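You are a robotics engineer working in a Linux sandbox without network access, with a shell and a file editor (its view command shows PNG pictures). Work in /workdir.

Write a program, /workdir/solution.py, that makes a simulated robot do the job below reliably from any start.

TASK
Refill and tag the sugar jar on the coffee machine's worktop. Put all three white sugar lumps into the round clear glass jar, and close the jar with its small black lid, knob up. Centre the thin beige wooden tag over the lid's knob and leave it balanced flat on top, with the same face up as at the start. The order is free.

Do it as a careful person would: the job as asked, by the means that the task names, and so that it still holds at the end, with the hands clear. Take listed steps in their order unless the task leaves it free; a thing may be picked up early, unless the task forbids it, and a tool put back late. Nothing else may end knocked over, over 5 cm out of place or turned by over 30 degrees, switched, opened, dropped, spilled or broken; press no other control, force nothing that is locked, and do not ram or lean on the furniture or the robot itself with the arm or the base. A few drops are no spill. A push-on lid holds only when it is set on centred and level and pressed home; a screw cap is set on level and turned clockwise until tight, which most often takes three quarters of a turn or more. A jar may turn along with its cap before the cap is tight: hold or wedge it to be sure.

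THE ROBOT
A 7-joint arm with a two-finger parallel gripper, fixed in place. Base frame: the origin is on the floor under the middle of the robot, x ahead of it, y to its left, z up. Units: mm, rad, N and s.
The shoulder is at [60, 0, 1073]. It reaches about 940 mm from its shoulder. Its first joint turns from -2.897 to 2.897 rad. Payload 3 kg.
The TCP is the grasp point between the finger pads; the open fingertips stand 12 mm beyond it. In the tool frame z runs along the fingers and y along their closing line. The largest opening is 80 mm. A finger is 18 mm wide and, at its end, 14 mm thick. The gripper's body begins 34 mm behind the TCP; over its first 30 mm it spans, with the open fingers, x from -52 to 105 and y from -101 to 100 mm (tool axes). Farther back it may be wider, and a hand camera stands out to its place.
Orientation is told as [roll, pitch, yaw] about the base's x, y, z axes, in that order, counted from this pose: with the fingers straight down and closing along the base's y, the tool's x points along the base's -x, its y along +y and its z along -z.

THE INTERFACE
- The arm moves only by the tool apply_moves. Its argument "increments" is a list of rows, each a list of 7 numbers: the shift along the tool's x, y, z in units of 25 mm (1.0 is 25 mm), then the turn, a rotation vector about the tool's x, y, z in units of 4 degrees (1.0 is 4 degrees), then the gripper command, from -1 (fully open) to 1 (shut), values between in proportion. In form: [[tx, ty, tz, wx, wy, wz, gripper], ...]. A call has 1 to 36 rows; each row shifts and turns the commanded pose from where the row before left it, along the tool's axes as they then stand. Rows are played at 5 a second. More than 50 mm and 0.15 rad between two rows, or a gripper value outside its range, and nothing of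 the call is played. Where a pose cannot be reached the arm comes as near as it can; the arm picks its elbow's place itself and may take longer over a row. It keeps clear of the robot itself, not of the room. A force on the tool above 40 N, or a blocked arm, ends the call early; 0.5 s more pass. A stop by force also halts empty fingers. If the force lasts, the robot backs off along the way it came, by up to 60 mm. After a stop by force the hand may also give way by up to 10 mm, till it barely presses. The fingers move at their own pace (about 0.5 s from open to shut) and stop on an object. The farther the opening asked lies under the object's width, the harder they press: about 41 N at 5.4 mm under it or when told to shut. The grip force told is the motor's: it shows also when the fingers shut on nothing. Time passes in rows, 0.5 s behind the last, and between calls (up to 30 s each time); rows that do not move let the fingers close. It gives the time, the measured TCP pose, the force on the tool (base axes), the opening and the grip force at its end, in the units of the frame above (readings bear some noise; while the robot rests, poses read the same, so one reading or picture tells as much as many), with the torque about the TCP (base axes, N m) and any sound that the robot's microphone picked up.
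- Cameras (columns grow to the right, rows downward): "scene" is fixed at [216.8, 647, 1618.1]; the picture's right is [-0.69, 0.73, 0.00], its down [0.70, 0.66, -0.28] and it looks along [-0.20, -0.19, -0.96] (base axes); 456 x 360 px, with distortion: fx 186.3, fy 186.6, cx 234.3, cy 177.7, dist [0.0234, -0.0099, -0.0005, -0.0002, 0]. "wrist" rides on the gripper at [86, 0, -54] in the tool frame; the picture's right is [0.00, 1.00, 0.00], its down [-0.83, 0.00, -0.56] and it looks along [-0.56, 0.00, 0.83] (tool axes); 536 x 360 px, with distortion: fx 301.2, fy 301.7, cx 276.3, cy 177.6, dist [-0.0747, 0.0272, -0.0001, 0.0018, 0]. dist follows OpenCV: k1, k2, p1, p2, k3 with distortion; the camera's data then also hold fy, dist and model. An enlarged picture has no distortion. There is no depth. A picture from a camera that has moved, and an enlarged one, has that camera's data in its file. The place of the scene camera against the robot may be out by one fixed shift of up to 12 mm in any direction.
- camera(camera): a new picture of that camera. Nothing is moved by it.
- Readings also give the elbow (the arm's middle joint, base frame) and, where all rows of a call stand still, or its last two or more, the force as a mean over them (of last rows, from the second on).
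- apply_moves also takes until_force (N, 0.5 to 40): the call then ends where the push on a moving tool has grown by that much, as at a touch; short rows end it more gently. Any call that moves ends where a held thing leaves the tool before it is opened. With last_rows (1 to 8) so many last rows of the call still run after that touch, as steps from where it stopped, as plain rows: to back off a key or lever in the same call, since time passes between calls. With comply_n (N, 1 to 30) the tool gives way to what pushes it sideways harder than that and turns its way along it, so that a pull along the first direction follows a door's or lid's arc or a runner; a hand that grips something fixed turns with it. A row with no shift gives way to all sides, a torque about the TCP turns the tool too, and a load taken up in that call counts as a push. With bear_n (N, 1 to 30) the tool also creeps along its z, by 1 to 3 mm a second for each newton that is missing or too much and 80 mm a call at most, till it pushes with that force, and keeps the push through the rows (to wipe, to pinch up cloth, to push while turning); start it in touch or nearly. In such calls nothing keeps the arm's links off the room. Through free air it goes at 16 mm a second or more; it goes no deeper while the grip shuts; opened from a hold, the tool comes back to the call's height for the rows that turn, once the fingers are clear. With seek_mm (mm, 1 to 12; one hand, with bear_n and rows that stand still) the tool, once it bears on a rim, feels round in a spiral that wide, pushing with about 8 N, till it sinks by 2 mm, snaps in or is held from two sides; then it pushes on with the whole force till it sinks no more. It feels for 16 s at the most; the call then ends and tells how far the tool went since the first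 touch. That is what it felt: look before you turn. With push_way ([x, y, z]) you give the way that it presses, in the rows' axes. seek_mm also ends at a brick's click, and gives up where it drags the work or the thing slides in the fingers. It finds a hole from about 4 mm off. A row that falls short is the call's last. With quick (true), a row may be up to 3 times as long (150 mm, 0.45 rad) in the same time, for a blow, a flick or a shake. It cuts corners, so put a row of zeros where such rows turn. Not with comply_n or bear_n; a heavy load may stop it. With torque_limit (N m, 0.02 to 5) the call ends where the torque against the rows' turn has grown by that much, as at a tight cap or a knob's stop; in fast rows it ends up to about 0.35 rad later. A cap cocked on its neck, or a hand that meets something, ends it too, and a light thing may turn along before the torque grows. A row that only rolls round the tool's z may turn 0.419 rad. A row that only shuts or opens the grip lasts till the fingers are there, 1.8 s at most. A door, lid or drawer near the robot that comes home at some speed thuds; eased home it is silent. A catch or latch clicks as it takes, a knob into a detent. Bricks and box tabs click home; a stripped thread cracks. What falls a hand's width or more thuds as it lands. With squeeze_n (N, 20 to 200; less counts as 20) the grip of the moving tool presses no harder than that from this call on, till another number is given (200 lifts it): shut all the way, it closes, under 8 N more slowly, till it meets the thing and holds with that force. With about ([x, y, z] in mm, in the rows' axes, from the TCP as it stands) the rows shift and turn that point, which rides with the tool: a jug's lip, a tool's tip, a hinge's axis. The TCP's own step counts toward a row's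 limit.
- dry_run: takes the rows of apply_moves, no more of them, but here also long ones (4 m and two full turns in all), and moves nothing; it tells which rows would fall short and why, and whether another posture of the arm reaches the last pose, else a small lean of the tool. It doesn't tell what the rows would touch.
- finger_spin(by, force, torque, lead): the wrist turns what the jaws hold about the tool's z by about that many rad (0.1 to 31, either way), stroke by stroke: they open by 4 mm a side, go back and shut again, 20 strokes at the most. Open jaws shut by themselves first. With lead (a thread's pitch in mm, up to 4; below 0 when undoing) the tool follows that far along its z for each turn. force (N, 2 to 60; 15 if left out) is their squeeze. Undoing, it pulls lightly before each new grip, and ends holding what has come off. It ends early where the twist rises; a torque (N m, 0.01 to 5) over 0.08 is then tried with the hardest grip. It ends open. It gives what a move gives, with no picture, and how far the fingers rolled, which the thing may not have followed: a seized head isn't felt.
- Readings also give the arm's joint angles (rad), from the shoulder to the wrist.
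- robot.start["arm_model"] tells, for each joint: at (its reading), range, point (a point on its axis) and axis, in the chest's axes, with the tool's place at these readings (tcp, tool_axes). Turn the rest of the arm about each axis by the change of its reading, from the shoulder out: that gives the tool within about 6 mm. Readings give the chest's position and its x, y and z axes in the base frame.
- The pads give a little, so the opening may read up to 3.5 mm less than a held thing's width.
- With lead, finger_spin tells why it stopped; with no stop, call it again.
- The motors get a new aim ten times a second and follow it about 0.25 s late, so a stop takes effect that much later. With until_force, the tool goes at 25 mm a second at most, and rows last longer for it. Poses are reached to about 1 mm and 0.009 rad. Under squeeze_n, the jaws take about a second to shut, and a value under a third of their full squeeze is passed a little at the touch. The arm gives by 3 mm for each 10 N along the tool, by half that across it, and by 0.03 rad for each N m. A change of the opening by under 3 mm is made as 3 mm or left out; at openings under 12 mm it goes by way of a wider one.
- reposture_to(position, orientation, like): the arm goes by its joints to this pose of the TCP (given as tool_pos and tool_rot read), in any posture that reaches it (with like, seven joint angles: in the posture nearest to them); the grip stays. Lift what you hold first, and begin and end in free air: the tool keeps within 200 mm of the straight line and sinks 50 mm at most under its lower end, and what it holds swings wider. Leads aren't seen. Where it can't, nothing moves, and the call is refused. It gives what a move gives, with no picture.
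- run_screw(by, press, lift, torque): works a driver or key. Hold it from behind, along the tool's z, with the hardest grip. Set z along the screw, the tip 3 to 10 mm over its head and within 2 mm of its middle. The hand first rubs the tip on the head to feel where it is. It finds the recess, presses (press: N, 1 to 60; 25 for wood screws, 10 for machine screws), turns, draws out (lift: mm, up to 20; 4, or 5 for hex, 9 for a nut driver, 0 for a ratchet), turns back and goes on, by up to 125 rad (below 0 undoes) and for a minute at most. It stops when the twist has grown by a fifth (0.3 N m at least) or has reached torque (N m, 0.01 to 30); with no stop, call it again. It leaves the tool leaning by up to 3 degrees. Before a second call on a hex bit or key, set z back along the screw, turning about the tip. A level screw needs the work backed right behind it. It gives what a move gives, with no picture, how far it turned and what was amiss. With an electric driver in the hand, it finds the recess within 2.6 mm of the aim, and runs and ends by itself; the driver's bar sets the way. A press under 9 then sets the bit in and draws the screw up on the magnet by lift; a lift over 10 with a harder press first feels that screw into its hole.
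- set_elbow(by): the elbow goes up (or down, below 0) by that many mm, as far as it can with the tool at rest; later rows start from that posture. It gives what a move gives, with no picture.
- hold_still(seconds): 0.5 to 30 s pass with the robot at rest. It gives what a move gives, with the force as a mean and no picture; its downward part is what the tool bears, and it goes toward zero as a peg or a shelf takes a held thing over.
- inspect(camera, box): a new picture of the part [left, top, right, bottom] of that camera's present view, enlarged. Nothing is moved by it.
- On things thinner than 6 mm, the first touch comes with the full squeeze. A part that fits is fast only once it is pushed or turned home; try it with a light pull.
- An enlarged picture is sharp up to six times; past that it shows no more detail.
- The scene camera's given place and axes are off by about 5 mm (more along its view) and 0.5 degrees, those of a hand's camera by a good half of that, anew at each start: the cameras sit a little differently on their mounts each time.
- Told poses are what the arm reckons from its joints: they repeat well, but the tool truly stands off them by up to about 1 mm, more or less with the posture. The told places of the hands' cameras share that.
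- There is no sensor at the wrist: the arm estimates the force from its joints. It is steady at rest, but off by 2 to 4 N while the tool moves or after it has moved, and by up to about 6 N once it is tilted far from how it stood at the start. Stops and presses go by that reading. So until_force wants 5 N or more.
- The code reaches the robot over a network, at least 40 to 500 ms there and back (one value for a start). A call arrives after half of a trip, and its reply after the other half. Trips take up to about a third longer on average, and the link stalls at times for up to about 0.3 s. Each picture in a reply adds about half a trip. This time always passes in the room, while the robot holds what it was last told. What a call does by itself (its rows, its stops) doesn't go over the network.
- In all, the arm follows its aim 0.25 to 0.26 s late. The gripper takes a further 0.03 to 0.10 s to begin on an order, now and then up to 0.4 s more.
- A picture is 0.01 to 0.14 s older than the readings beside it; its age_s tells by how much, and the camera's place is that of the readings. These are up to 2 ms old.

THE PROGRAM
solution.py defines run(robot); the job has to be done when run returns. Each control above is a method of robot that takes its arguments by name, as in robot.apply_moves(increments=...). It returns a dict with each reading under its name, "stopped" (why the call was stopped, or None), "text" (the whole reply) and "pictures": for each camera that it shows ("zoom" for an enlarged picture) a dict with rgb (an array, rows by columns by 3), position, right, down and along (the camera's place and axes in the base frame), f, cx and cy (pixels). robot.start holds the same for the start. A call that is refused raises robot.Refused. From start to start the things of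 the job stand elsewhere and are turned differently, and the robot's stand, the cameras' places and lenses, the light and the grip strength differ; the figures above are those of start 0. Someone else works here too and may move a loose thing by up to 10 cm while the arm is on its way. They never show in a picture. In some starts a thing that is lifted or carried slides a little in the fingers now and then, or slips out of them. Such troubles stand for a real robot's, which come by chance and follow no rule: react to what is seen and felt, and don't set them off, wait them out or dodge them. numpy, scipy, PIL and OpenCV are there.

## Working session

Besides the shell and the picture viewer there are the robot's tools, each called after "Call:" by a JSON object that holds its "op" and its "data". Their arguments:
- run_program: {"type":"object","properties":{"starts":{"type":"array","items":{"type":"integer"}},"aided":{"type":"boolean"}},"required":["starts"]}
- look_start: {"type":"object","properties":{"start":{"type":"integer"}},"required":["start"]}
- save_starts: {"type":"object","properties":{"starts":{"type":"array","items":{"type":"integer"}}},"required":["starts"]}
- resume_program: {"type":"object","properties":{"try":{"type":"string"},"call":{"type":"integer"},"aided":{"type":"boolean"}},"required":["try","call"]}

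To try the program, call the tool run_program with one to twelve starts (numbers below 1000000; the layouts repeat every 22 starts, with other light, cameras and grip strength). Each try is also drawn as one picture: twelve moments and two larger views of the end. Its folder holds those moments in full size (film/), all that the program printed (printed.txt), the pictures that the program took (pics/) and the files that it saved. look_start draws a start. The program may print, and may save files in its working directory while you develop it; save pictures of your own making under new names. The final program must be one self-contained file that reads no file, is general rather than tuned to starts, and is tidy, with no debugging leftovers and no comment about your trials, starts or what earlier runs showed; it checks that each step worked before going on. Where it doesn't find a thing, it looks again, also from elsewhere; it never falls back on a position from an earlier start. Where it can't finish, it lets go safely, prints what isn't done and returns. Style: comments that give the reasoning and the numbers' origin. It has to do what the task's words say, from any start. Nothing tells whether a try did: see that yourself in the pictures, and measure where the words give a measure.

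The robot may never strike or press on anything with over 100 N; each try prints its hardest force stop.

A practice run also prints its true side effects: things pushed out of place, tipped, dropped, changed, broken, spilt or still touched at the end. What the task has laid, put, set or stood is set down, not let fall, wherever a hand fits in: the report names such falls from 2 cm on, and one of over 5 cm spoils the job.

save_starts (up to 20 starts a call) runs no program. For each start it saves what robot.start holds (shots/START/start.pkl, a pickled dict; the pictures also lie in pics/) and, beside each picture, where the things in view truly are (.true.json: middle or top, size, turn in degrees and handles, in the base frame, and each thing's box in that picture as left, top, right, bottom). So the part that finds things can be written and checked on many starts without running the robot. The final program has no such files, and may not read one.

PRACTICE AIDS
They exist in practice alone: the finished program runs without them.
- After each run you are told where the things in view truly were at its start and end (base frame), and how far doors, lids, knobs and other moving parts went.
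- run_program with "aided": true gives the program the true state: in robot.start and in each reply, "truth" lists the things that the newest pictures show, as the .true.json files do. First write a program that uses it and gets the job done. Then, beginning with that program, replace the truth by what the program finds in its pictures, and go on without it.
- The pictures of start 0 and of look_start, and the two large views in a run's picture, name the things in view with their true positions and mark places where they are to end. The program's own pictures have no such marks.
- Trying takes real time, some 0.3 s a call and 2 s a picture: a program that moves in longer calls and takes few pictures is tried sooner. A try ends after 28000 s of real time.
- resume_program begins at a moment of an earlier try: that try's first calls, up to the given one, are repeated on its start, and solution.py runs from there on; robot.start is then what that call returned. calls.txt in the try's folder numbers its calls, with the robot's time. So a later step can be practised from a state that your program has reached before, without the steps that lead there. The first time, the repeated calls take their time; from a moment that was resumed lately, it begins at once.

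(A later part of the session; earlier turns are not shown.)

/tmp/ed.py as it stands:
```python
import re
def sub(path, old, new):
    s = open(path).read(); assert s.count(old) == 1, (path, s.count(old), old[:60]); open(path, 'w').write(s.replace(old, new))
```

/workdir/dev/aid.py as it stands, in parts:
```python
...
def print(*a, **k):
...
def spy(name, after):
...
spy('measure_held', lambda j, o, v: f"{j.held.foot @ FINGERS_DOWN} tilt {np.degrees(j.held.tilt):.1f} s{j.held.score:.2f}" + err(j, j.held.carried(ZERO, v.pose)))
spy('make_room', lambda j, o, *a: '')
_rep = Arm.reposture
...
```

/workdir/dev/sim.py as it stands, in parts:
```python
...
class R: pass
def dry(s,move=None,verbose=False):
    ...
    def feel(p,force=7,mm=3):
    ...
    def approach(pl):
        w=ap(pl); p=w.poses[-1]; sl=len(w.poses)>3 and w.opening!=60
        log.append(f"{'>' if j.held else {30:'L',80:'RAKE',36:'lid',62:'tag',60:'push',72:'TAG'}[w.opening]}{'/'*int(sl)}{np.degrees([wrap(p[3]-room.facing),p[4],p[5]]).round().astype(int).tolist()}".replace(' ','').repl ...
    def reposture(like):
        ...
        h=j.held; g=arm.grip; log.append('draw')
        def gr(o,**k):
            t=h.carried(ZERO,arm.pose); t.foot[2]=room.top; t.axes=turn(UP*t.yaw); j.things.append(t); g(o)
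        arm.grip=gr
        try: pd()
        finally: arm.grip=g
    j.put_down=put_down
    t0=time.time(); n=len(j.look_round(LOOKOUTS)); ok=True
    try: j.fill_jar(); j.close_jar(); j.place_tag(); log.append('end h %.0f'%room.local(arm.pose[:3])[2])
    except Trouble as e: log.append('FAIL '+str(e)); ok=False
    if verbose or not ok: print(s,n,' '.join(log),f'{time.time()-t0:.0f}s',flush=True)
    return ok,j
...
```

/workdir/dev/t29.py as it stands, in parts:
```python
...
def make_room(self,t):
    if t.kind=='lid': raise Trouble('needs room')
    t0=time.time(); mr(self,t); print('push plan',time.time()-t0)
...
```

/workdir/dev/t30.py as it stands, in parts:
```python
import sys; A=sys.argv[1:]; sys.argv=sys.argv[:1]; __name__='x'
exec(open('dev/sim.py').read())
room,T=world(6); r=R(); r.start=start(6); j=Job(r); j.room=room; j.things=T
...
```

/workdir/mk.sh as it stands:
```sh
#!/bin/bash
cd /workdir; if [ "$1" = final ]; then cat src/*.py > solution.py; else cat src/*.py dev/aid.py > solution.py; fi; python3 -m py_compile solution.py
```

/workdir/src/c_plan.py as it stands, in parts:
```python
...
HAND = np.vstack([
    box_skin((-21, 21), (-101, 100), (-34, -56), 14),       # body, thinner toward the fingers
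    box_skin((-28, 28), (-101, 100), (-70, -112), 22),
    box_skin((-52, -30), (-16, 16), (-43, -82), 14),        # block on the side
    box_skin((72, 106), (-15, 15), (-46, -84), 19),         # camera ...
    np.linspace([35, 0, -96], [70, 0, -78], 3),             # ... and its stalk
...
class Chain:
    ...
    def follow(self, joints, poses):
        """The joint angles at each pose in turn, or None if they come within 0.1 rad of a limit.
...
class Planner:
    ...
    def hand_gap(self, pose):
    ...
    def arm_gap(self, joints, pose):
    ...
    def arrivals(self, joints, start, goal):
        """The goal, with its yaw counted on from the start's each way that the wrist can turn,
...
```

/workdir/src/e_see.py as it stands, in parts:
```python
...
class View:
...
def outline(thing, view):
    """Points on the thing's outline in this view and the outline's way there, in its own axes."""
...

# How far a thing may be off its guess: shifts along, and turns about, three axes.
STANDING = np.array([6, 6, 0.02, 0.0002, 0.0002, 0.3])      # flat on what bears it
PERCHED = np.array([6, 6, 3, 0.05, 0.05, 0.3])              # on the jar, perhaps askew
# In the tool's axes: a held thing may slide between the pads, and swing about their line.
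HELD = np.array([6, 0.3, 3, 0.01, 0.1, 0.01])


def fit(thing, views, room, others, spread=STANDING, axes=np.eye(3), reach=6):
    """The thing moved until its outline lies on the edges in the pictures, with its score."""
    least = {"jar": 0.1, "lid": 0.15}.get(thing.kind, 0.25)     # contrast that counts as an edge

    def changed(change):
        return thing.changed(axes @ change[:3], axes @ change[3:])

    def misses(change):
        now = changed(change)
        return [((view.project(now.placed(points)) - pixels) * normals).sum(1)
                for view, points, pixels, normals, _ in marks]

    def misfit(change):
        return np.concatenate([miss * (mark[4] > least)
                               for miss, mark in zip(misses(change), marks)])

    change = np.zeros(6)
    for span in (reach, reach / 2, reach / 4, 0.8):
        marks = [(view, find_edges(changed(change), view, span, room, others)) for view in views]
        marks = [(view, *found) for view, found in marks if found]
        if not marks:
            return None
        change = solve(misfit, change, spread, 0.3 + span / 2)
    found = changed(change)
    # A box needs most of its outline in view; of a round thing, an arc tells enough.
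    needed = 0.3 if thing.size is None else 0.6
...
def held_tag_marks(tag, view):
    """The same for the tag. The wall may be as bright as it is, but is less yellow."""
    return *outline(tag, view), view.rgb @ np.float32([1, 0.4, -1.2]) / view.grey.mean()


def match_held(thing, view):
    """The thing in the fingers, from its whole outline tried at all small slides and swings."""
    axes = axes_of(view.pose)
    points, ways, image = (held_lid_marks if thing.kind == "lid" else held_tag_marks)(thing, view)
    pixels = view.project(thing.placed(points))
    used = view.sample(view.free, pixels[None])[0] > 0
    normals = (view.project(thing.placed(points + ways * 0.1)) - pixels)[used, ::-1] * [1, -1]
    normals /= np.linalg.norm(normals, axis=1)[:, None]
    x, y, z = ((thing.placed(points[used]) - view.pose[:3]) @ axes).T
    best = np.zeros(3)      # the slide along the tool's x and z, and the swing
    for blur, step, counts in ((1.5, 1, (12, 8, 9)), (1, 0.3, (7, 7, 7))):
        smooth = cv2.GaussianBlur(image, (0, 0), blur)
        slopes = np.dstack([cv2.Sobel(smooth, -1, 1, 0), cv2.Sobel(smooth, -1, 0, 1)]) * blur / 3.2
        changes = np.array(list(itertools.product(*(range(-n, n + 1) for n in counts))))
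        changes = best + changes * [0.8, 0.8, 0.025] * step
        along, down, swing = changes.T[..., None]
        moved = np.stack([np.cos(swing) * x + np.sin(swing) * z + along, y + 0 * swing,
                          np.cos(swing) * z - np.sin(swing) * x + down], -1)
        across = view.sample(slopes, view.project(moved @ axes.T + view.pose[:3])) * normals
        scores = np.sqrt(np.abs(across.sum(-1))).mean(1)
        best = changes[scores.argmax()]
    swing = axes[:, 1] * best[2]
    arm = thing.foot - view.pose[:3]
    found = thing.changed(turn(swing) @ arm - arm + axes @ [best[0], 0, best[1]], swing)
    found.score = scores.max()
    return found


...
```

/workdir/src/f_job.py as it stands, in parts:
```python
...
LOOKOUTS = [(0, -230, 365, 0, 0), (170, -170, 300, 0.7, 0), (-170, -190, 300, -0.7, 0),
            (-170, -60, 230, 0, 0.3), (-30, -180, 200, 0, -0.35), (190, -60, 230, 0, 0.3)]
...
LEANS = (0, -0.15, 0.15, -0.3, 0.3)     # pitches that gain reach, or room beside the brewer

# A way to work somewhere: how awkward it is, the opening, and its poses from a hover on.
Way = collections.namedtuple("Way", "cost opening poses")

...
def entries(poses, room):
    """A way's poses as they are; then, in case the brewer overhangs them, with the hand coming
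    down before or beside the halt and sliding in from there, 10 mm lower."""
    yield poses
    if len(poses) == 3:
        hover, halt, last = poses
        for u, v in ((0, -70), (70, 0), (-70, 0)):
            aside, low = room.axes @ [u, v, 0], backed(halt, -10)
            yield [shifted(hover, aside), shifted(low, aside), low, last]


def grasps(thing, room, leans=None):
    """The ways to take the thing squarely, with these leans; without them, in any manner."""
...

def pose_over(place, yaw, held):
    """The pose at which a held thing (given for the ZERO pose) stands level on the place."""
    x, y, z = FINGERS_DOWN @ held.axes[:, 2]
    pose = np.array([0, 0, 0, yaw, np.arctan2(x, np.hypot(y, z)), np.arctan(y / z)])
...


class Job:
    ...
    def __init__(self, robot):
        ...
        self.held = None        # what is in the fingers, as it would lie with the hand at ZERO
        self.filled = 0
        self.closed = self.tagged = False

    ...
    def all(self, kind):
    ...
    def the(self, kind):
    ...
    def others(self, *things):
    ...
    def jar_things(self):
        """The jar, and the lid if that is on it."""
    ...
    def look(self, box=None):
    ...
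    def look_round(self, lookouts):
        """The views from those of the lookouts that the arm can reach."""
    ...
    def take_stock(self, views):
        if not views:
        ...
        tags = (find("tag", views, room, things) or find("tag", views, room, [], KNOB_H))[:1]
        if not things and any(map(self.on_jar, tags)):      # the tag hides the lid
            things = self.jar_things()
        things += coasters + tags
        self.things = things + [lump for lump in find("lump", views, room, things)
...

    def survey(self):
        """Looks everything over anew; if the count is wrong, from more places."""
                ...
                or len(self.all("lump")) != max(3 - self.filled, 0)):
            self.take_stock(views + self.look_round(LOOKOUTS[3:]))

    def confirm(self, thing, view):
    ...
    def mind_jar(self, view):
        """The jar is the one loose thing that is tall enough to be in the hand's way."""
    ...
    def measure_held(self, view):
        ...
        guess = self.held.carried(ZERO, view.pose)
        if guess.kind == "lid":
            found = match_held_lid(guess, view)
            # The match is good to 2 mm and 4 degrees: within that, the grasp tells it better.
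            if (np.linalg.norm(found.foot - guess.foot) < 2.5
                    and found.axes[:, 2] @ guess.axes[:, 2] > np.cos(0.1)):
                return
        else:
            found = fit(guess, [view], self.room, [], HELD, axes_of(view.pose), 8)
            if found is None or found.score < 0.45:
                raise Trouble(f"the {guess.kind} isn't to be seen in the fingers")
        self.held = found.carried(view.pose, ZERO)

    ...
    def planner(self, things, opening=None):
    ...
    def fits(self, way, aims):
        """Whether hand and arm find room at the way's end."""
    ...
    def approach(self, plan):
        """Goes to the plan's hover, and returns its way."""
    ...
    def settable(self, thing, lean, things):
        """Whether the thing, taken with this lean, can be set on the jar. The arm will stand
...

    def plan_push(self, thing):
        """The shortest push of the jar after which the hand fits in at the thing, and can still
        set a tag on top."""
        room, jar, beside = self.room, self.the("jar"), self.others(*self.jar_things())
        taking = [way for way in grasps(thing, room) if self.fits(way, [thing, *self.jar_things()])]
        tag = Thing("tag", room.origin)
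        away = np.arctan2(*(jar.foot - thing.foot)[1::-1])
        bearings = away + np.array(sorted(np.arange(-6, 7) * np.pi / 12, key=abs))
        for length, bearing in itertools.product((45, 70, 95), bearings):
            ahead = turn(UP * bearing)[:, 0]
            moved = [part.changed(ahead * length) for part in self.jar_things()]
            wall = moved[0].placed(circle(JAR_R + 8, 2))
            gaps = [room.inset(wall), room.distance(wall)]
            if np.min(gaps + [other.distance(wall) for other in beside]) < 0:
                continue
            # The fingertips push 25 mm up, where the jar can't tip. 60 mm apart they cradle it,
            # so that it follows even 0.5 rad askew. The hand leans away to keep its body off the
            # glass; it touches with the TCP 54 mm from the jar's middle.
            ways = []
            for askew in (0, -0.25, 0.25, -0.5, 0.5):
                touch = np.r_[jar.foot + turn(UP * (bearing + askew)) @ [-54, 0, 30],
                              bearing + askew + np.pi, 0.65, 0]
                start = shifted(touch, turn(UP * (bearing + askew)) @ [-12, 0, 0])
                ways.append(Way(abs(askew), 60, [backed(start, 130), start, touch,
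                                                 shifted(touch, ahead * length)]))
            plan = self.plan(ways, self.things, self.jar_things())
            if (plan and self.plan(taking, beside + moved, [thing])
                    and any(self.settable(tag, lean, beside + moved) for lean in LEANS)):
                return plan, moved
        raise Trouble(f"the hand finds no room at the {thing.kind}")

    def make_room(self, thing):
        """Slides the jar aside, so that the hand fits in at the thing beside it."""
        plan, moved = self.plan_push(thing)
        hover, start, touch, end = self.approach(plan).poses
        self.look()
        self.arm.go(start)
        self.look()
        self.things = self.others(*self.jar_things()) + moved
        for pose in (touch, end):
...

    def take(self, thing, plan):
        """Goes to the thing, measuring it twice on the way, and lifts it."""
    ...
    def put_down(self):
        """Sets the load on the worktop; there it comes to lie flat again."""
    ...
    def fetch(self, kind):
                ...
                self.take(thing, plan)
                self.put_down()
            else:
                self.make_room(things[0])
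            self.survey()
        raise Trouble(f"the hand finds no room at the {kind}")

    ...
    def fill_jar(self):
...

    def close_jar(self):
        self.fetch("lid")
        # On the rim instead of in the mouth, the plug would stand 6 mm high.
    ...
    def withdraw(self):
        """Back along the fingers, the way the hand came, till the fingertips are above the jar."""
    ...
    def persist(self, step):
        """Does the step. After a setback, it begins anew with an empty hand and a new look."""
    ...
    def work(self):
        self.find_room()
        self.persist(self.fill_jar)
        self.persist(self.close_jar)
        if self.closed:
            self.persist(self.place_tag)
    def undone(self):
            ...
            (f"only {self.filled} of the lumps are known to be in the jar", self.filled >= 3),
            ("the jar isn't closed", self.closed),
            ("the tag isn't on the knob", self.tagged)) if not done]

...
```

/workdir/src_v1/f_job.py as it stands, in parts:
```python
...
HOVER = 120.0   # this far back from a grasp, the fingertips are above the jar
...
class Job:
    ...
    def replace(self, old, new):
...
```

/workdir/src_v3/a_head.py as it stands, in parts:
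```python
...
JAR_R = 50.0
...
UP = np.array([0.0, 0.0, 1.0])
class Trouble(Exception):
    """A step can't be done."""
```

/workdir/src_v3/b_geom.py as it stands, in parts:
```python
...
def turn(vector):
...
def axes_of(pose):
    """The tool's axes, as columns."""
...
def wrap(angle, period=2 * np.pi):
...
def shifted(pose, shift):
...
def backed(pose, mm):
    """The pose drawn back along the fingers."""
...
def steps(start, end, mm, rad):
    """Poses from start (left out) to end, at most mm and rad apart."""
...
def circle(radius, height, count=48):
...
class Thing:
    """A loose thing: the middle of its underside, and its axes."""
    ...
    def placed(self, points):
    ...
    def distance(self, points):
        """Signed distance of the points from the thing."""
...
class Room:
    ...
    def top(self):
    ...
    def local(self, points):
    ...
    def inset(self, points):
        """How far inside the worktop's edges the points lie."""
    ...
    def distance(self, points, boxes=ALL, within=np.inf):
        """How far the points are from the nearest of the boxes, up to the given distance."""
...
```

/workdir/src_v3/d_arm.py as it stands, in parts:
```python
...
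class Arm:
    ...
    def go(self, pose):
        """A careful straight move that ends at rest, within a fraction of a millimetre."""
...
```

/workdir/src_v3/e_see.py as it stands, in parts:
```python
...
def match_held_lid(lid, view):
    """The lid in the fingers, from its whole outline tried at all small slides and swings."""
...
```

View /tmp/o.png

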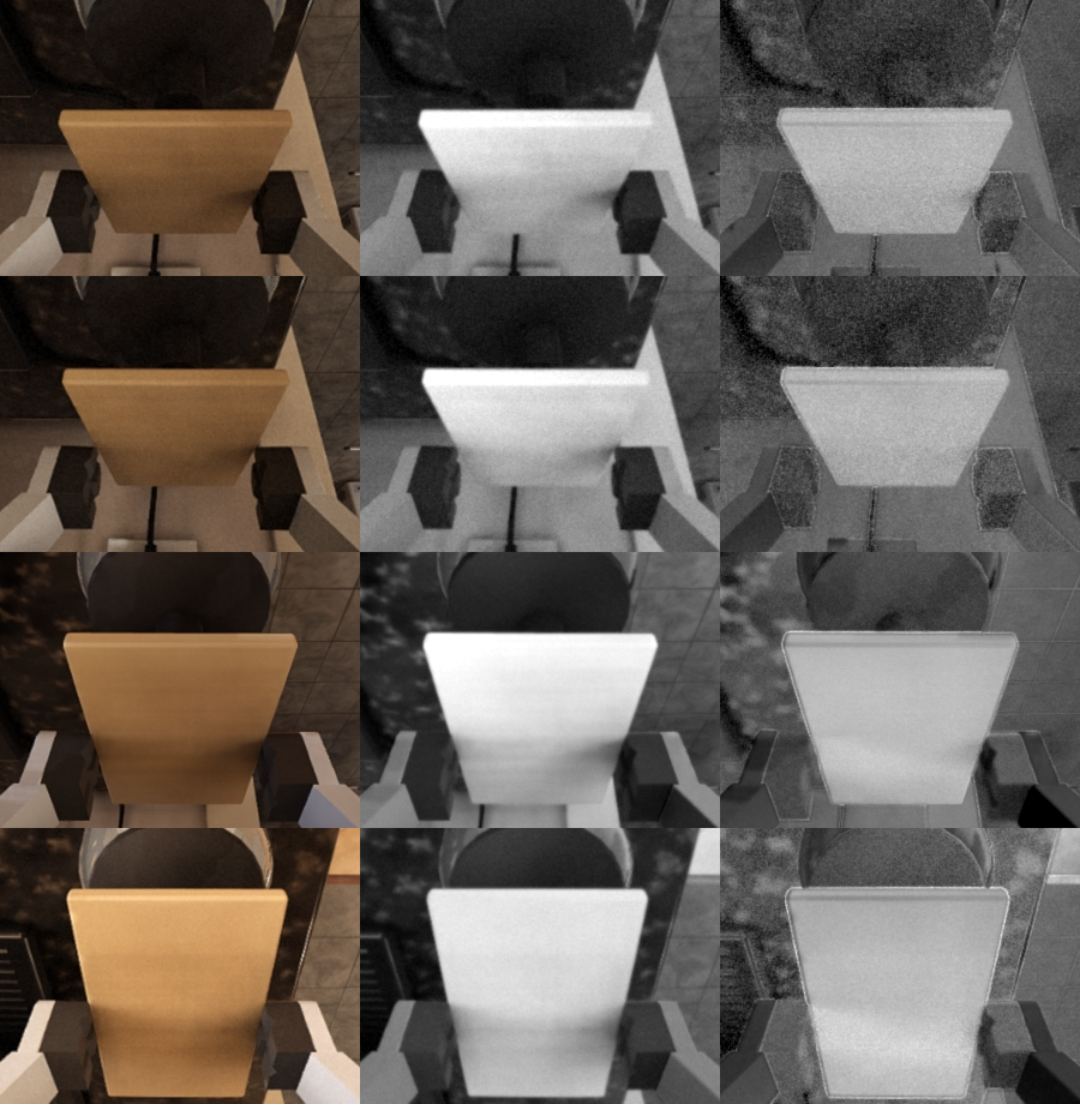

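```bash
cd /workdir && python3 - <<'E'
exec(open('/tmp/ed.py').read())
sub('src/e_see.py','''    return *outline(tag, view), view.rgb @ np.float32([1, 0.4, -1.2]) / view.grey.mean()
''','''    yellow = view.rgb @ np.float32([2, 0.8, -2.8]) / (view.grey + view.grey.mean())
    return *outline(tag, view), yellow
''')
E
python3 dev/t32.py
```

```text
009_start10 37 true tilt 0 guess [-2.4  0.4  0.2] | [-0.1  0.4 -0.5] t0.4 s0.63 | [-0.3  0.4 -0.4] t0.4 s0.63 | [-0.2  0.4 -0.4] t0.4 s0.63 | old [-1.1  0.3  0.5] t0.2
009_start3 29 true tilt 0 guess [ 0.5 -0.3  0.2] | [ 1.3 -0.3 -0.6] t0.3 s0.62 | [ 1.2 -0.3 -0.3] t0.2 s0.62 | [ 1.  -0.3 -0.2] t0.3 s0.62 | old [ 0.1 -0.4  0.7] t0.2
009_start3 30 true tilt 0 guess [ 0.2 -0.7  0.7] | [ 0.8 -0.7  0.1] t0.5 s0.62 | [ 1.  -0.7  0. ] t0.5 s0.62 | [ 1.  -0.7 -0.1] t0.5 s0.61 | old [-0.2 -0.8  1.1] t0.4
009_start3 31 true tilt 0 guess [ 0.1 -1.   0.8] | [ 0.9 -1.   0. ] t0.3 s0.62 | [ 0.6 -1.   0. ] t0.8 s0.67 | [ 0.7 -1.   0.3] t0.2 s0.62 | old [-0.3 -1.1  1.3] t0.2
010_start1 52 true tilt 0 guess [ 0.3  0.7 -1.1] | [ 1.1  0.7 -1.6] t0.4 s0.57 | [ 1.   0.7 -1.7] t0.5 s0.57 | [ 1.   0.7 -1.6] t0.5 s0.57 | old [-0.2  0.7 -0.5] t0.4
010_start1 53 true tilt 0 guess [ 0.5  1.3 -0.8] | [ 1.3  1.3 -1.3] t0.2 s0.56 | [ 1.   1.3 -1.1] t0.4 s0.57 | [ 1.   1.3 -1. ] t0.3 s0.57 | old [ 0.   1.3 -0.2] t0.2
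010_start1 54 true tilt 0 guess [ 0.1  1.2 -1.2] | [ 0.3  1.2 -1.2] t0.5 s0.57 | [ 0.5  1.2 -1.3] t0.3 s0.57 | [ 0.8  1.2 -1.7] t0.2 s0.57 | old [-0.3  1.3 -0.6] t0.1
010_start10 51 true tilt 0 guess [-0.1  0.3 -0.7] | [ 0.3  0.3 -1.2] t0.4 s0.61 | [ 0.2  0.3 -0.8] t0.3 s0.61 | [ 0.2  0.3 -1. ] t0.3 s0.61 | old [-0.9  0.3  0.1] t0.3
010_start10 52 true tilt 0 guess [-0.   0.5 -0.3] | [ 0.2  0.5 -0.5] t0.2 s0.61 | [ 0.3  0.5 -0.6] t0.2 s0.61 | [ 0.3  0.5 -0.5] t0.2 s0.61 | old [-0.8  0.4  0.5] t0.2
010_start10 53 true tilt 0 guess [ 0.2 -0.2 -0.4] | [ 0.6 -0.2 -0.6] t0.3 s0.62 | [ 0.3 -0.2 -0.5] t0.3 s0.62 | [ 0.8 -0.2 -1. ] t0.3 s0.62 | old [-0.5 -0.2  0.2] t0.2
010_start9 31 true tilt 0 guess [-0.1 -0.8 -0.9] | [ 0.2 -0.8 -0.5] t0.3 s0.54 | [ 0.1 -0.8 -0.6] t0.1 s0.55 | [ 0.3 -0.8 -0.6] t0.2 s0.55 | old [-0.7 -0.8  0.1] t0.3
010_start9 32 true tilt 1 guess [-0.7 -0.3 -0.7] | [-0.2 -0.3 -0.8] t0.3 s0.53 | [-0.3 -0.3 -0.5] t0.3 s0.54 | [-0.2 -0.3 -0.5] t0.2 s0.53 | old [-1.3 -0.3  0.1] t0.5
010_start9 33 true tilt 0 guess [ 0.4 -0.  -0.3] | [ 0.4 -0.  -0.1] t0.3 s0.56 | [ 0.4 -0.  -0.2] t0.3 s0.56 | [ 0.6 -0.  -0.4] t0.2 s0.56 | old [-0.3  0.   0.4] t0.0
013_start6 43 true tilt 4 guess [-1.2 -0.4 -3.7] | [-0.6 -0.4  0.3] t3.6 s0.55 | [-0.5 -0.4  0.1] t3.8 s0.56 | [-0.3 -0.4  0. ] t3.8 s0.56 | old [  0.2   0.5 -13.5] t9.6
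013_start6 44 true tilt 13 guess [-1.2 -0.2 -3.5] | [ 0.2 -0.2 -0.6] t13.3 s0.60 | [ 0.  -0.2 -0.6] t12.9 s0.60 | [ 0.2 -0.2 -0.6] t13.2 s0.60 | old [-1.  -0.2  0.4] t13.5
013_start6 52 true tilt 0 guess [ 0.6 -1.  -0.5] | [ 0.  -1.   0.8] t0.3 s0.56 | [ 0.3 -1.   0.7] t0.4 s0.56 | [ 0.3 -1.   0.7] t0.4 s0.56 | old [ 3.   0.2 -9.6] t7.1
013_start6 53 true tilt 7 guess [ 0.1 -1.  -0.1] | [-0.1 -1.   0.9] t7.3 s0.56 | [-0. -1.  1.] t7.4 s0.55 | [ 0.1 -1.   0.8] t7.5 s0.56 | old [ 2.4 -0.4  0.8] t10.6
013_start6 54 true tilt 9 guess [-0.1 -1.2 -0.4] | [-0.1 -1.2  0.6] t9.4 s0.56 | [-0.1 -1.2  0.6] t9.5 s0.57 | [ 0.2 -1.2  0.3] t9.6 s0.57 | old [-0.8 -0.9 -5.1] t3.0
013_start6 55 true tilt 11 guess [ 0.5 -0.5 -0.3] | [ 0.7 -0.5  0.5] t10.6 s0.57 | [ 0.8 -0.5  0.4] t10.7 s0.57 | [ 0.8 -0.5  0.5] t10.7 s0.57 | old [-0.3 -0.4  0.9] t10.6
013_start6 56 true tilt 11 guess [ 0.3 -0.9 -0.7] | [ 1.1 -0.9 -0.7] t10.9 s0.67 | [ 0.9 -0.9 -0.6] t10.6 s0.68 | [ 0.9 -0.9 -0.6] t10.7 s0.67 | old [-0.3 -0.9  0.4] t11.0
```

```bash
cd /workdir && python3 - <<'E'
exec(open('/tmp/ed.py').read())
f='src/f_job.py'
s=open(f).read()
a=s.index('    def plan_push(self, thing):'); b=s.index('    def take(self, thing, plan):')
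new='''    def plan_push(self, thing):
        """The shortest push of the jar after which the hand fits in at the thing, and can still
        set a tag on top. Returns the plan and the jar's shift."""
        room, parts = self.room, self.jar_things()
        jar, beside, tag = parts[0], self.others(*parts), Thing("tag", room.origin)
        taking = [way for way in grasps(thing, room) if self.fits(way, [thing, *parts])]
        away = np.arctan2(*(jar.foot - thing.foot)[1::-1])
        bearings = away + np.array(sorted(np.arange(-7, 8) * np.pi / 12, key=abs))
        for length, bearing in itertools.product((25, MOST_PUSH), bearings):
            shift = turn(UP * bearing)[:, 0] * length
            moved = [part.changed(shift) for part in parts]
            wall = moved[0].placed(circle(JAR_R + 5, 2))
            gaps = [room.inset(wall), room.distance(wall), *(o.distance(wall) for o in beside)]
            if np.min(gaps) < 0 or np.linalg.norm(self.pushed + shift) > MOST_PUSH + 1:
                continue
            plan = self.plan(pushes(parts, shift, room), self.things, parts)
            if (plan and self.plan(taking, beside + moved, [thing])
                    and any(self.settable(tag, lean, beside + moved) for lean in LEANS)):
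                return plan, shift
        raise Trouble(f"the hand finds no room at the {thing.kind}")

    def make_room(self, thing):
        """Slides the jar aside, so that the hand fits in at the thing beside it."""
        arm, parts = self.arm, self.jar_things()
        plan, shift = self.plan_push(thing)
        hover, start, touch, end = self.approach(plan).poses
        self.mind_jar(self.look())
        arm.go(start)
        self.look()
        self.things = self.others(*parts) + [part.changed(shift) for part in parts]
        self.pushed = self.pushed + shift
        for pose in (touch, end):
            if arm.feel(pose, 15):
                raise Trouble("the jar doesn't slide")
        self.look()
        arm.go(arm.pose + start - touch)
        self.withdraw()

'''
s=s[:a]+new+s[b:]
open(f,'w').write(s)
sub(f,'''def pose_over(place, yaw, held):''','''def pushes(parts, shift, room):
    """The ways to slide the jar, with or without its lid. The open fingers cradle its wall, so it
    follows even a little askew; their friction keeps it from tipping."""
    ways, opening = [], 76
    touching = np.sqrt(JAR_R ** 2 - (opening / 2) ** 2) + 9     # from the TCP to the jar's middle
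    for askew, side, lean, height in itertools.product((0, -0.3, 0.3), (0, np.pi), LEANS[:3],
                                                       (68, 78)):
        bearing = np.arctan2(shift[1], shift[0]) + askew
        ahead = turn(UP * bearing)[:, 0]
        touch = np.r_[parts[0].foot - ahead * touching + UP * height, bearing + side, lean, 0]
        if min(part.distance(HAND @ axes_of(touch).T + touch[:3]).min() for part in parts) > 4:
            start = shifted(touch, -ahead * 11)
            ways.append(Way(abs(askew) + abs(lean) + height / 50, opening,
                            [shifted(start, UP * (HOVER - height)), start, touch,
                             shifted(touch, shift)]))
    return ways


def pose_over(place, yaw, held):''')
sub(f,'''
# A way to work somewhere''','''MOST_PUSH = 44      # in all, so that the jar stays within 5 cm of its place

# A way to work somewhere''')
sub(f,'''        self.filled = 0
''','''        self.pushed = np.zeros(3)
        self.filled = 0
''')
sub(f,'''        if not things and any(map(self.on_jar, tags)):      # the tag hides the lid
            things = self.jar_things()
''','''        if not things and any(map(self.on_jar, self.all("lid"))):
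            # The tag may hide the lid. The jar is measured anew before anything is put on it.
            things = self.jar_things()
''')
sub(f,'''            self.take_stock(views + self.look_round(LOOKOUTS[3:]))
''','''            behind = [(u, v + 70, HOVER, yaw, 0) for yaw in (-1.4, 1.4)
                      for u, v, _ in (self.room.local(jar.foot) for jar in self.all("jar"))]
            self.take_stock(views + self.look_round(LOOKOUTS[3:] + behind))
''')
sub(f,'''        if guess.kind == "lid":
            found = match_held_lid(guess, view)
            # The match is good to 2 mm and 4 degrees: within that, the grasp tells it better.
            if (np.linalg.norm(found.foot - guess.foot) < 2.5
                    and found.axes[:, 2] @ guess.axes[:, 2] > np.cos(0.1)):
                return
        else:
            found = fit(guess, [view], self.room, [], HELD, axes_of(view.pose), 8)
            if found is None or found.score < 0.45:
                raise Trouble(f"the {guess.kind} isn't to be seen in the fingers")
''','''        found = match_held(guess, view)
        if guess.kind == "lid":
            # The match is good to 2 mm and 4 degrees: within that, the grasp tells it better.
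            if (np.linalg.norm(found.foot - guess.foot) < 2.5
                    and found.axes[:, 2] @ guess.axes[:, 2] > np.cos(0.1)):
                return
        elif found.score < 0.42:    # a tag that is there scores over 0.5
            raise Trouble("the tag isn't to be seen in the fingers")
''')
f='src/e_see.py'
sub(f,'''# How far a thing may be off its guess: shifts along, and turns about, three axes.
STANDING = np.array([6, 6, 0.02, 0.0002, 0.0002, 0.3])      # flat on what bears it
PERCHED = np.array([6, 6, 3, 0.05, 0.05, 0.3])              # on the jar, perhaps askew
# In the tool's axes: a held thing may slide between the pads, and swing about their line.
HELD = np.array([6, 0.3, 3, 0.01, 0.1, 0.01])
''','''# How far a thing that stands flat may be off its guess: shifts along, and turns about, three axes.
STANDING = np.array([6, 6, 0.02, 0.0002, 0.0002, 0.3])
''')
sub(f,'''def fit(thing, views, room, others, spread=STANDING, axes=np.eye(3), reach=6):''','''def fit(thing, views, room, others, spread=STANDING, axes=np.eye(3)):''')
sub(f,'''    for span in (reach, reach / 2, reach / 4, 0.8):''','''    for span in (6, 3, 1.5, 0.8):''')
f='dev/aid.py'
s=open(f).read().replace('match_held_lid','match_held'); open(f,'w').write(s)
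f='dev/sim.py'
s=open(f).read().replace("60:'push'","76:'push'").replace("w.opening!=60","w.opening!=76"); open(f,'w').write(s)
E
grep -n "PERCHED\|HELD" src/*.py; python3 dev/sim.py 6 28
```

```text
6 5 L[-36,0] >[-68,0] L[5,0] >[-68,0] FAIL the hand finds no room at the lump 15s
28 5 RE L[-36,0] >[-68,0] L[5,0] >[-68,0] FAIL the hand finds no room at the lump 14s
```

```bash
cd /workdir && cat > dev/t28.py <<'E'
import sys; A=sys.argv[1:]; sys.argv=sys.argv[:1]; __name__='x'
exec(open('dev/sim.py').read())
Job.make_room=lambda *a: (_ for _ in ()).throw(Trouble('needs room'))
ok,j=dry(6); self=j; thing=j.the('lump')
room, jar, beside = self.room, self.the("jar"), self.others(*self.jar_things())
taking = [way for way in grasps(thing, room) if self.fits(way, [thing, *self.jar_things()])]
d=lambda g: g and (g[1].opening,np.degrees([wrap(g[1].poses[-1][3]-room.facing),*g[1].poses[-1][4:]]).round().tolist())
for length in (44,48,60):
  for b in range(105,300,15):
    bearing=room.yaw+np.radians(b); shift = turn(UP * bearing)[:, 0]*length
    moved = [part.changed(shift) for part in self.jar_things()]
    ws=pushes(self.jar_things(),shift,room)
    p=self.plan(ws, self.things, self.jar_things())
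    g=self.plan(taking, beside + moved, [thing])
    best=max(taking,key=lambda w: self.planner(self.others(thing,jar)+moved,w.opening).hand_gap(w.poses[-1]))
    print(length,b,room.local(moved[0].foot)[:2].round(),len(ws),'push',d(p),'grasp',d(g),'best gap %.1f'%self.planner(self.others(thing,jar)+moved,best.opening).hand_gap(best.poses[-1]),d((0,best)),flush=True)
E
time python3 dev/t28.py
```

```text
6 5 L[-36,0] >[-68,0] L[5,0] >[-68,0] FAIL needs room 3s
44 105 [-184.  143.] 30 push None grasp None best gap 6.9 (80, [-90.0, -11.0, 0.0])
44 120 [-195.  139.] 30 push None grasp None best gap 9.6 (80, [90.0, 17.0, 0.0])
44 135 [-204.  132.] 30 push None grasp None best gap 11.3 (80, [90.0, 17.0, 0.0])
44 150 [-211.  122.] 30 push (76, [-103.0, -9.0, 0.0]) grasp None best gap 11.0 (80, [90.0, 17.0, 0.0])
44 165 [-215.  112.] 30 push (76, [-105.0, -9.0, 0.0]) grasp None best gap 10.0 (80, [90.0, 17.0, 0.0])
44 180 [-217.  100.] 30 push (76, [-90.0, -9.0, 0.0]) grasp None best gap 8.4 (80, [90.0, 17.0, 0.0])
44 195 [-215.   89.] 30 push (76, [-75.0, -9.0, 0.0]) grasp None best gap 6.1 (80, [90.0, 17.0, 0.0])
44 210 [-211.   78.] 30 push (76, [-77.0, -9.0, 0.0]) grasp None best gap 4.2 (30, [90.0, 17.0, -6.0])
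44 225 [-204.   69.] 30 push None grasp None best gap 2.0 (30, [90.0, 17.0, -6.0])
44 240 [-195.   62.] 30 push None grasp None best gap -0.3 (30, [90.0, 17.0, -6.0])
44 255 [-184.   58.] 30 push None grasp None best gap -2.7 (30, [90.0, 17.0, -6.0])
44 270 [-173.   56.] 30 push (76, [17.0, -9.0, 0.0]) grasp None best gap -6.5 (30, [90.0, 17.0, -6.0])
44 285 [-161.   58.] 30 push (76, [32.0, 0.0, 0.0]) grasp None best gap -8.6 (30, [-90.0, -11.0, 6.0])
48 105 [-185.  147.] 30 push None grasp None best gap 9.7 (80, [-90.0, -11.0, 0.0])
48 120 [-197.  142.] 30 push None grasp None best gap 11.5 (80, [90.0, 17.0, 0.0])
48 135 [-207.  134.] 30 push None grasp None best gap 15.3 (80, [90.0, 17.0, 0.0])
48 150 [-214.  124.] 30 push (76, [-103.0, -9.0, 0.0]) grasp None best gap 14.8 (80, [90.0, 17.0, 0.0])
48 165 [-219.  113.] 30 push (76, [-105.0, -9.0, 0.0]) grasp None best gap 13.6 (80, [90.0, 17.0, 0.0])
48 180 [-221.  100.] 30 push (76, [-90.0, -9.0, 0.0]) grasp None best gap 12.0 (80, [90.0, 17.0, 0.0])
48 195 [-219.   88.] 30 push (76, [-75.0, -9.0, 0.0]) grasp None best gap 10.0 (30, [90.0, 17.0, -6.0])
48 210 [-214.   76.] 30 push (76, [-77.0, -9.0, 0.0]) grasp None best gap 8.1 (30, [90.0, 17.0, -6.0])
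48 225 [-207.   66.] 30 push None grasp None best gap 5.8 (30, [90.0, 17.0, -6.0])
48 240 [-197.   59.] 30 push None grasp None best gap 3.1 (30, [90.0, 17.0, -6.0])
48 255 [-185.   54.] 30 push None grasp None best gap 0.7 (30, [90.0, 17.0, -6.0])
48 270 [-173.   52.] 30 push (76, [17.0, -9.0, 0.0]) grasp None best gap -4.7 (30, [-90.0, -11.0, 6.0])
48 285 [-160.   54.] 30 push (76, [32.0, 0.0, 0.0]) grasp None best gap -8.2 (30, [-90.0, -11.0, 6.0])
60 105 [-188.  158.] 30 push None grasp None best gap 11.9 (80, [-90.0, -11.0, 0.0])
60 120 [-203.  152.] 30 push None grasp (30, [-79.0, -17.0, 0.0]) best gap 16.5 (80, [90.0, 17.0, 0.0])
60 135 [-215.  143.] 30 push None grasp (30, [-79.0, -17.0, -6.0]) best gap 16.9 (80, [90.0, 17.0, 0.0])
60 150 [-225.  130.] 30 push (76, [-103.0, -9.0, 0.0]) grasp (30, [-67.0, -23.0, 6.0]) best gap 16.9 (80, [90.0, 17.0, 0.0])
60 165 [-231.  116.] 30 push (76, [-105.0, -9.0, 0.0]) grasp None best gap 16.9 (80, [90.0, 17.0, 0.0])
60 180 [-233.  100.] 30 push (76, [-90.0, -9.0, 0.0]) grasp None best gap 16.9 (80, [90.0, 17.0, 0.0])
60 195 [-231.   85.] 30 push (76, [-75.0, -9.0, 0.0]) grasp None best gap 16.9 (80, [90.0, 17.0, 0.0])
60 210 [-225.   70.] 30 push (76, [-77.0, -9.0, 0.0]) grasp None best gap 16.8 (30, [90.0, 17.0, 0.0])
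60 225 [-215.   58.] 30 push None grasp (80, [-90.0, -29.0, 0.0]) best gap 13.6 (30, [90.0, 17.0, 0.0])
60 240 [-203.   48.] 30 push None grasp None best gap 10.7 (30, [90.0, 17.0, -6.0])
60 255 [-188.   42.] 30 push None grasp (80, [-79.0, -23.0, 0.0]) best gap 7.3 (30, [90.0, 17.0, -6.0])
60 270 [-173.   40.] 30 push (76, [17.0, -9.0, 0.0]) grasp None best gap 2.8 (30, [-90.0, -11.0, 6.0])
60 285 [-157.   42.] 30 push (76, [32.0, 0.0, 0.0]) grasp None best gap -8.6 (30, [-79.0, -17.0, 6.0])
real	0m19.164s
user	0m19.203s
sys	0m0.036s
```

```bash
cd /workdir && cat > dev/t33.py <<'E'
import sys; A=sys.argv[1:]; sys.argv=sys.argv[:1]; __name__='x'
exec(open('dev/sim.py').read())
Job.make_room=lambda *a: (_ for _ in ()).throw(Trouble('needs room'))
ok,j=dry(6); self=j; thing=j.the('lump')
room, jar, beside = self.room, self.the("jar"), self.others(*self.jar_things())
taking = [way for way in grasps(thing, room) if self.fits(way, [thing, *self.jar_things()])]
for b in (150,165,180):
    shift = turn(UP * (room.yaw+np.radians(b)))[:, 0]*44
    moved = [part.changed(shift) for part in self.jar_things()]
    print(b)
    for w in taking:
        P=self.planner(self.others(thing,jar)+moved,w.opening); g=w.poses[-1]
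        if P.hand_gap(g)<5: continue
        q=[a for _,a in P.arrivals(j.arm.joints,j.arm.pose,g)]; q=max(q,key=lambda a:P.arm_gap(a,g))
        G=lambda p: round(P.hand_gap(p)); AG=lambda p: round(P.arm_gap((j.chain.follow(q,steps(g,p,20,1)) or [q])[-1],p))
        print('  ',w.opening,room.local(g[:3]).round(),np.degrees([wrap(g[3]-room.facing),*g[4:]]).round(),'back',[G(backed(g,d)) for d in (0,10,20,30,50,80)],'up',[G(shifted(g,UP*d)) for d in (10,20,30,50)],
          'slide',[G(shifted(g,room.axes@[0,-d,14])) for d in (20,40,70,100)],'arm',AG(g),[AG(shifted(g,UP*d)) for d in (14,30)],[AG(shifted(g,room.axes@[0,-d,14])) for d in (40,100)])
E
time python3 dev/t33.py
```

```text
6 5 L[-36,0] >[-68,0] L[5,0] >[-68,0] FAIL needs room 4s
150
   80 [-93.  75.  17.] [90. 17.  0.] back [11, 11, 9, 10, -1, -27] up [12, 3, 3, -4] slide [8, 8, 17, 17] arm 5 [6, 8] [21, 28]
165
   30 [-93. 103.  17.] [90. 17.  0.] back [6, 6, 5, 5, -1, -27] up [9, 11, 11, -4] slide [8, 8, 8, 17] arm 5 [6, 7] [10, 22]
   30 [-93. 104.  20.] [90. 17. -6.] back [6, 7, 7, 6, -5, -27] up [10, 11, 11, -8] slide [5, 5, 6, 13] arm 10 [11, 12] [8, 21]
   80 [-93.  75.  17.] [90. 17.  0.] back [10, 9, 9, 9, -1, -27] up [12, 3, 3, -4] slide [8, 8, 17, 17] arm 5 [6, 8] [21, 28]
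   80 [-99.  76.  17.] [79. 17.  0.] back [5, 5, 5, 4, -1, -23] up [7, 7, 7, -4] slide [7, 8, 12, 12] arm 11 [12, 13] [22, 28]
180
   30 [-93. 103.  17.] [90. 17.  0.] back [8, 7, 7, 6, -1, -27] up [10, 11, 11, -4] slide [8, 8, 8, 17] arm 5 [6, 7] [10, 22]
   30 [-93. 104.  20.] [90. 17. -6.] back [8, 8, 8, 8, -5, -27] up [11, 11, 11, -8] slide [5, 5, 6, 13] arm 10 [11, 12] [8, 21]
   80 [-93.  75.  17.] [90. 17.  0.] back [8, 8, 7, 7, -1, -27] up [11, 3, 3, -4] slide [8, 8, 17, 17] arm 5 [6, 8] [21, 28]
real	0m5.413s
user	0m5.459s
sys	0m0.036s
```

```bash
cd /workdir && python3 - <<'E'
exec(open('/tmp/ed.py').read())
f='src/f_job.py'
s=open(f).read()
a=s.index('    def plan_push(self, thing):'); b=s.index('    def take(self, thing, plan):')
new='''    def plan_push(self, thing):
        """The shortest shift of the jar after which the hand fits in at the thing."""
        room, parts = self.room, self.jar_things()
        jar, beside, tag = parts[0], self.others(*parts), Thing("tag", room.origin)
        taking = [way for way in grasps(thing, room) if self.fits(way, [thing, *parts])]
        away = np.arctan2(*(jar.foot - thing.foot)[1::-1])
        bearings = away + np.array(sorted(np.arange(-7, 8) * np.pi / 12, key=abs))
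        for length, bearing in itertools.product((25, 44, 65), bearings):
            shift = turn(UP * bearing)[:, 0] * length
            moved = [part.changed(shift) for part in parts]
            wall = moved[0].placed(circle(JAR_R + 5, 2))
            if (np.min([room.inset(wall), room.distance(wall),
                        *(other.distance(wall) for other in beside)]) < 0
                    or not self.plan(pushes(jar, shift, parts), self.things, parts)
                    or not self.plan(taking, beside + moved, [thing])):
                continue
            if np.linalg.norm(self.pushed + shift) < IN_PLACE:
                if any(self.settable(tag, lean, beside + moved) for lean in LEANS):
                    return shift
            elif thing.kind == "lump":      # the jar can go back before it is closed
                back = pushes(moved[0], -self.pushed - shift, moved)
                if self.plan(back, self.others(thing, *parts) + moved, moved):
                    return shift
        raise Trouble(f"the hand finds no room at the {thing.kind}")

    def slide_jar(self, shift):
        arm, parts = self.arm, self.jar_things()
        plan = self.plan(pushes(parts[0], shift, parts), self.things, parts)
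        hover, start, touch, end = self.approach(plan).poses
        self.mind_jar(self.look())
        arm.go(start)
        self.look()
        self.things = self.others(*parts) + [part.changed(shift) for part in parts]
        self.pushed = self.pushed + shift
        for pose in (touch, end):
            if arm.feel(pose, 15):
                raise Trouble("the jar doesn't slide")
        self.look()
        arm.go(arm.pose + start - touch)
        arm.go(arm.pose + hover - start)
        self.survey()

'''
s=s[:a]+new+s[b:]
open(f,'w').write(s)
sub(f,'def pushes(parts, shift, room):','def pushes(jar, shift, parts):')
sub(f,'np.r_[parts[0].foot - ahead','np.r_[jar.foot - ahead')
sub(f,'''MOST_PUSH = 44      # in all, so that the jar stays within 5 cm of its place
''','''IN_PLACE = 45       # a jar that has had to give way ends within this of its place
''')
sub(f,'''                self.put_down()
            else:
                self.make_room(things[0])
            self.survey()
''','''                self.put_down()
                self.survey()
            else:
                self.slide_jar(self.plan_push(things[0]))
''')
sub(f,'''    def close_jar(self):
''','''    def put_jar_back(self):
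        if np.linalg.norm(self.pushed) > IN_PLACE:
            self.slide_jar(-self.pushed)

    def close_jar(self):
''')
sub(f,'''        self.persist(self.fill_jar)
        self.persist(self.close_jar)
''','''        for step in (self.fill_jar, self.put_jar_back, self.close_jar):
            self.persist(step)
''')
sub(f,'''            ("the jar isn't closed", self.closed),
''','''            ("the jar isn't back in its place", np.linalg.norm(self.pushed) < IN_PLACE),
            ("the jar isn't closed", self.closed),
''')
sub(f,'''((0, -70), (70, 0), (-70, 0))''','''((0, -70), (70, 0), (-70, 0), (0, -130))''')
for f in ('dev/sim.py','dev/mc.py','dev/aid.py'):
    s=open(f).read().replace("Job.make_room","Job.plan_push").replace("spy('make_room'","spy('slide_jar'").replace("j.fill_jar(); j.close_jar()","j.fill_jar(); j.put_jar_back(); j.close_jar()"); open(f,'w').write(s)
E
python3 dev/sim.py 6 28
```

```text
6 5 L[-36,0] >[-68,0] L[5,0] >[-68,0] push[-88,-9] PUSH [-217.   99.] PUSH [-217.   99.] L/[90,17] >[0,0] lid/[150,0] >[0,0] tag/[-66,-9] >[0,-9] end h 365 15s
28 5 RE L[-36,0] >[-68,0] L[5,0] >[-68,0] push[-73,-9] PUSH [-235.   81.] PUSH [-235.   81.] L/[90,17] >[0,0] push[-73,0] PUSH [-173.  100.] PUSH [-173.  100.] lid[0,-9] >[-45,-9] tag/[-66,-9] >[-45,-9] end h 365 21s
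```

```bash
cd /workdir && ./mk.sh
```

```text
(no output)
```

Call:
{"op": "run_program", "data": {"starts": [6,28], "aided": true}}

```text
start 6: the program ran to its end; ended at 682 s after 350 calls; force stops 0; side effects: none; picture: runs/014_start6/film.png
truly, at the start (base frame, mm): sugar lump middle [360.0, 315.0, 921.0], turned -40.0 degrees; sugar lump jar middle [621.0, 441.0, 962.0], turned 27.0 degrees; sugar lump middle [681.0, 385.0, 921.0], turned -135.0 degrees; sugar lump middle [519.0, 252.0, 921.0], turned -81.0 degrees; sugar jar lid middle [856.0, 64.0, 941.0], turned -45.0 degrees; wooden jar tag middle [687.0, 141.0, 917.0], turned -21.0 degrees; brew button middle [665.0, 270.0, 1114.0], slid to -0.0 (shut 0.0, open 3.0); brewer pod lid middle [722.0, 299.0, 1190.0], turned to -0.0 degrees (shut 0.0, open 85.0); brewer cup size dial middle [797.0, 264.0, 1119.0], turned to 0.0 degrees (shut 0.0, open 90.0); pod coffee brewer middle [785.0, 361.0, 1043.0], turned -45.0 degrees
truly, at the end (base frame, mm): sugar lump middle [631.0, 427.0, 939.0], turned -114.0 degrees; sugar lump jar middle [634.0, 427.0, 962.0], turned 20.0 degrees; sugar lump middle [634.0, 450.0, 927.0], turned -164.0 degrees; sugar lump middle [633.0, 426.0, 927.0], turned -119.0 degrees; sugar jar lid middle [633.0, 427.0, 1022.0], turned -112.0 degrees; wooden jar tag middle [632.0, 426.0, 1042.0], turned -22.0 degrees; brew button middle [665.0, 270.0, 1114.0], slid to -0.0 (shut 0.0, open 3.0); brewer pod lid middle [722.0, 299.0, 1190.0], turned to -0.0 degrees (shut 0.0, open 85.0); brewer cup size dial middle [797.0, 264.0, 1119.0], turned to 0.0 degrees (shut 0.0, open 90.0); pod coffee brewer middle [785.0, 361.0, 1043.0], turned -45.0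 degrees
truly, parts that move: brew button slides from 0 (shut) to 3 (open) mm: -0 at the start, -0 to -0 on the way, -0 at the end; brewer pod lid turns from 0 (shut) to 85 (open) degrees: -0 at the start, -0 to -0 on the way, -0 at the end; brewer cup size dial turns from 0 (shut) to 90 (open) degrees: 0 at the start, 0 to 0 on the way, 0 at the end; coffee corner cupboard left door turns from 0 (shut) to 100 (open) degrees: 0 at the start, 0 to 0 on the way, 0 at the end; range front left knob turns from 0 (shut) to 270 (open) degrees: 0 at the start, 0 to 0 on the way, 0 at the end
Setback: the hand's way is no longer clear.
Setback: the arm stopped in row 16: the held thing left the tool; the commanded pose is no

start 28: the program ran to its end; ended at 559 s after 302 calls; force stops 0; side effects: none; picture: runs/014_start28/film.png
truly, at the start (base frame, mm): sugar lump middle [360.0, 315.0, 921.0], turned -40.0 degrees; sugar lump jar middle [621.0, 441.0, 962.0], turned 27.0 degrees; sugar lump middle [682.0, 385.0, 921.0], turned -135.0 degrees; sugar lump middle [519.0, 252.0, 921.0], turned -81.0 degrees; sugar jar lid middle [856.0, 64.0, 941.0], turned -45.0 degrees; wooden jar tag middle [687.0, 141.0, 917.0], turned -21.0 degrees
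truly, at the end (base frame, mm): sugar lump middle [619.0, 420.0, 929.0], turned -125.0 degrees; sugar lump jar middle [625.0, 441.0, 962.0], turned 19.0 degrees; sugar lump middle [639.0, 464.0, 929.0], turned 131.0 degrees; sugar lump middle [626.0, 442.0, 927.0], turned -119.0 degrees; sugar jar lid middle [626.0, 442.0, 1022.0], turned -90.0 degrees; wooden jar tag middle [626.0, 442.0, 1042.0], turned 0.0 degrees; brew button middle [666.0, 270.0, 1114.0], slid to -0.0 (shut 0.0, open 3.0); brewer pod lid middle [723.0, 298.0, 1190.0], turned to -0.0 degrees (shut 0.0, open 85.0); brewer cup size dial middle [797.0, 263.0, 1119.0], turned to 0.0 degrees (shut 0.0, open 90.0); pod coffee brewer middle [785.0, 361.0, 1043.0], turned -45.0 degrees
truly, parts that move: brew button slides from 0 (shut) to 3 (open) mm: -0 at the start, -0 to -0 on the way, -0 at the end; brewer pod lid turns from 0 (shut) to 85 (open) degrees: -0 at the start, -0 to -0 on the way, -0 at the end; brewer cup size dial turns from 0 (shut) to 90 (open) degrees: 0 at the start, 0 to 0 on the way, 0 at the end; coffee corner cupboard left door turns from 0 (shut) to 100 (open) degrees: 0 at the start, 0 to 0 on the way, 0 at the end; range front left knob turns from 0 (shut) to 270 (open) degrees: 0 at the start, 0 to 0 on the way, 0 at the end
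Setback: the jar is no longer where it was.
```

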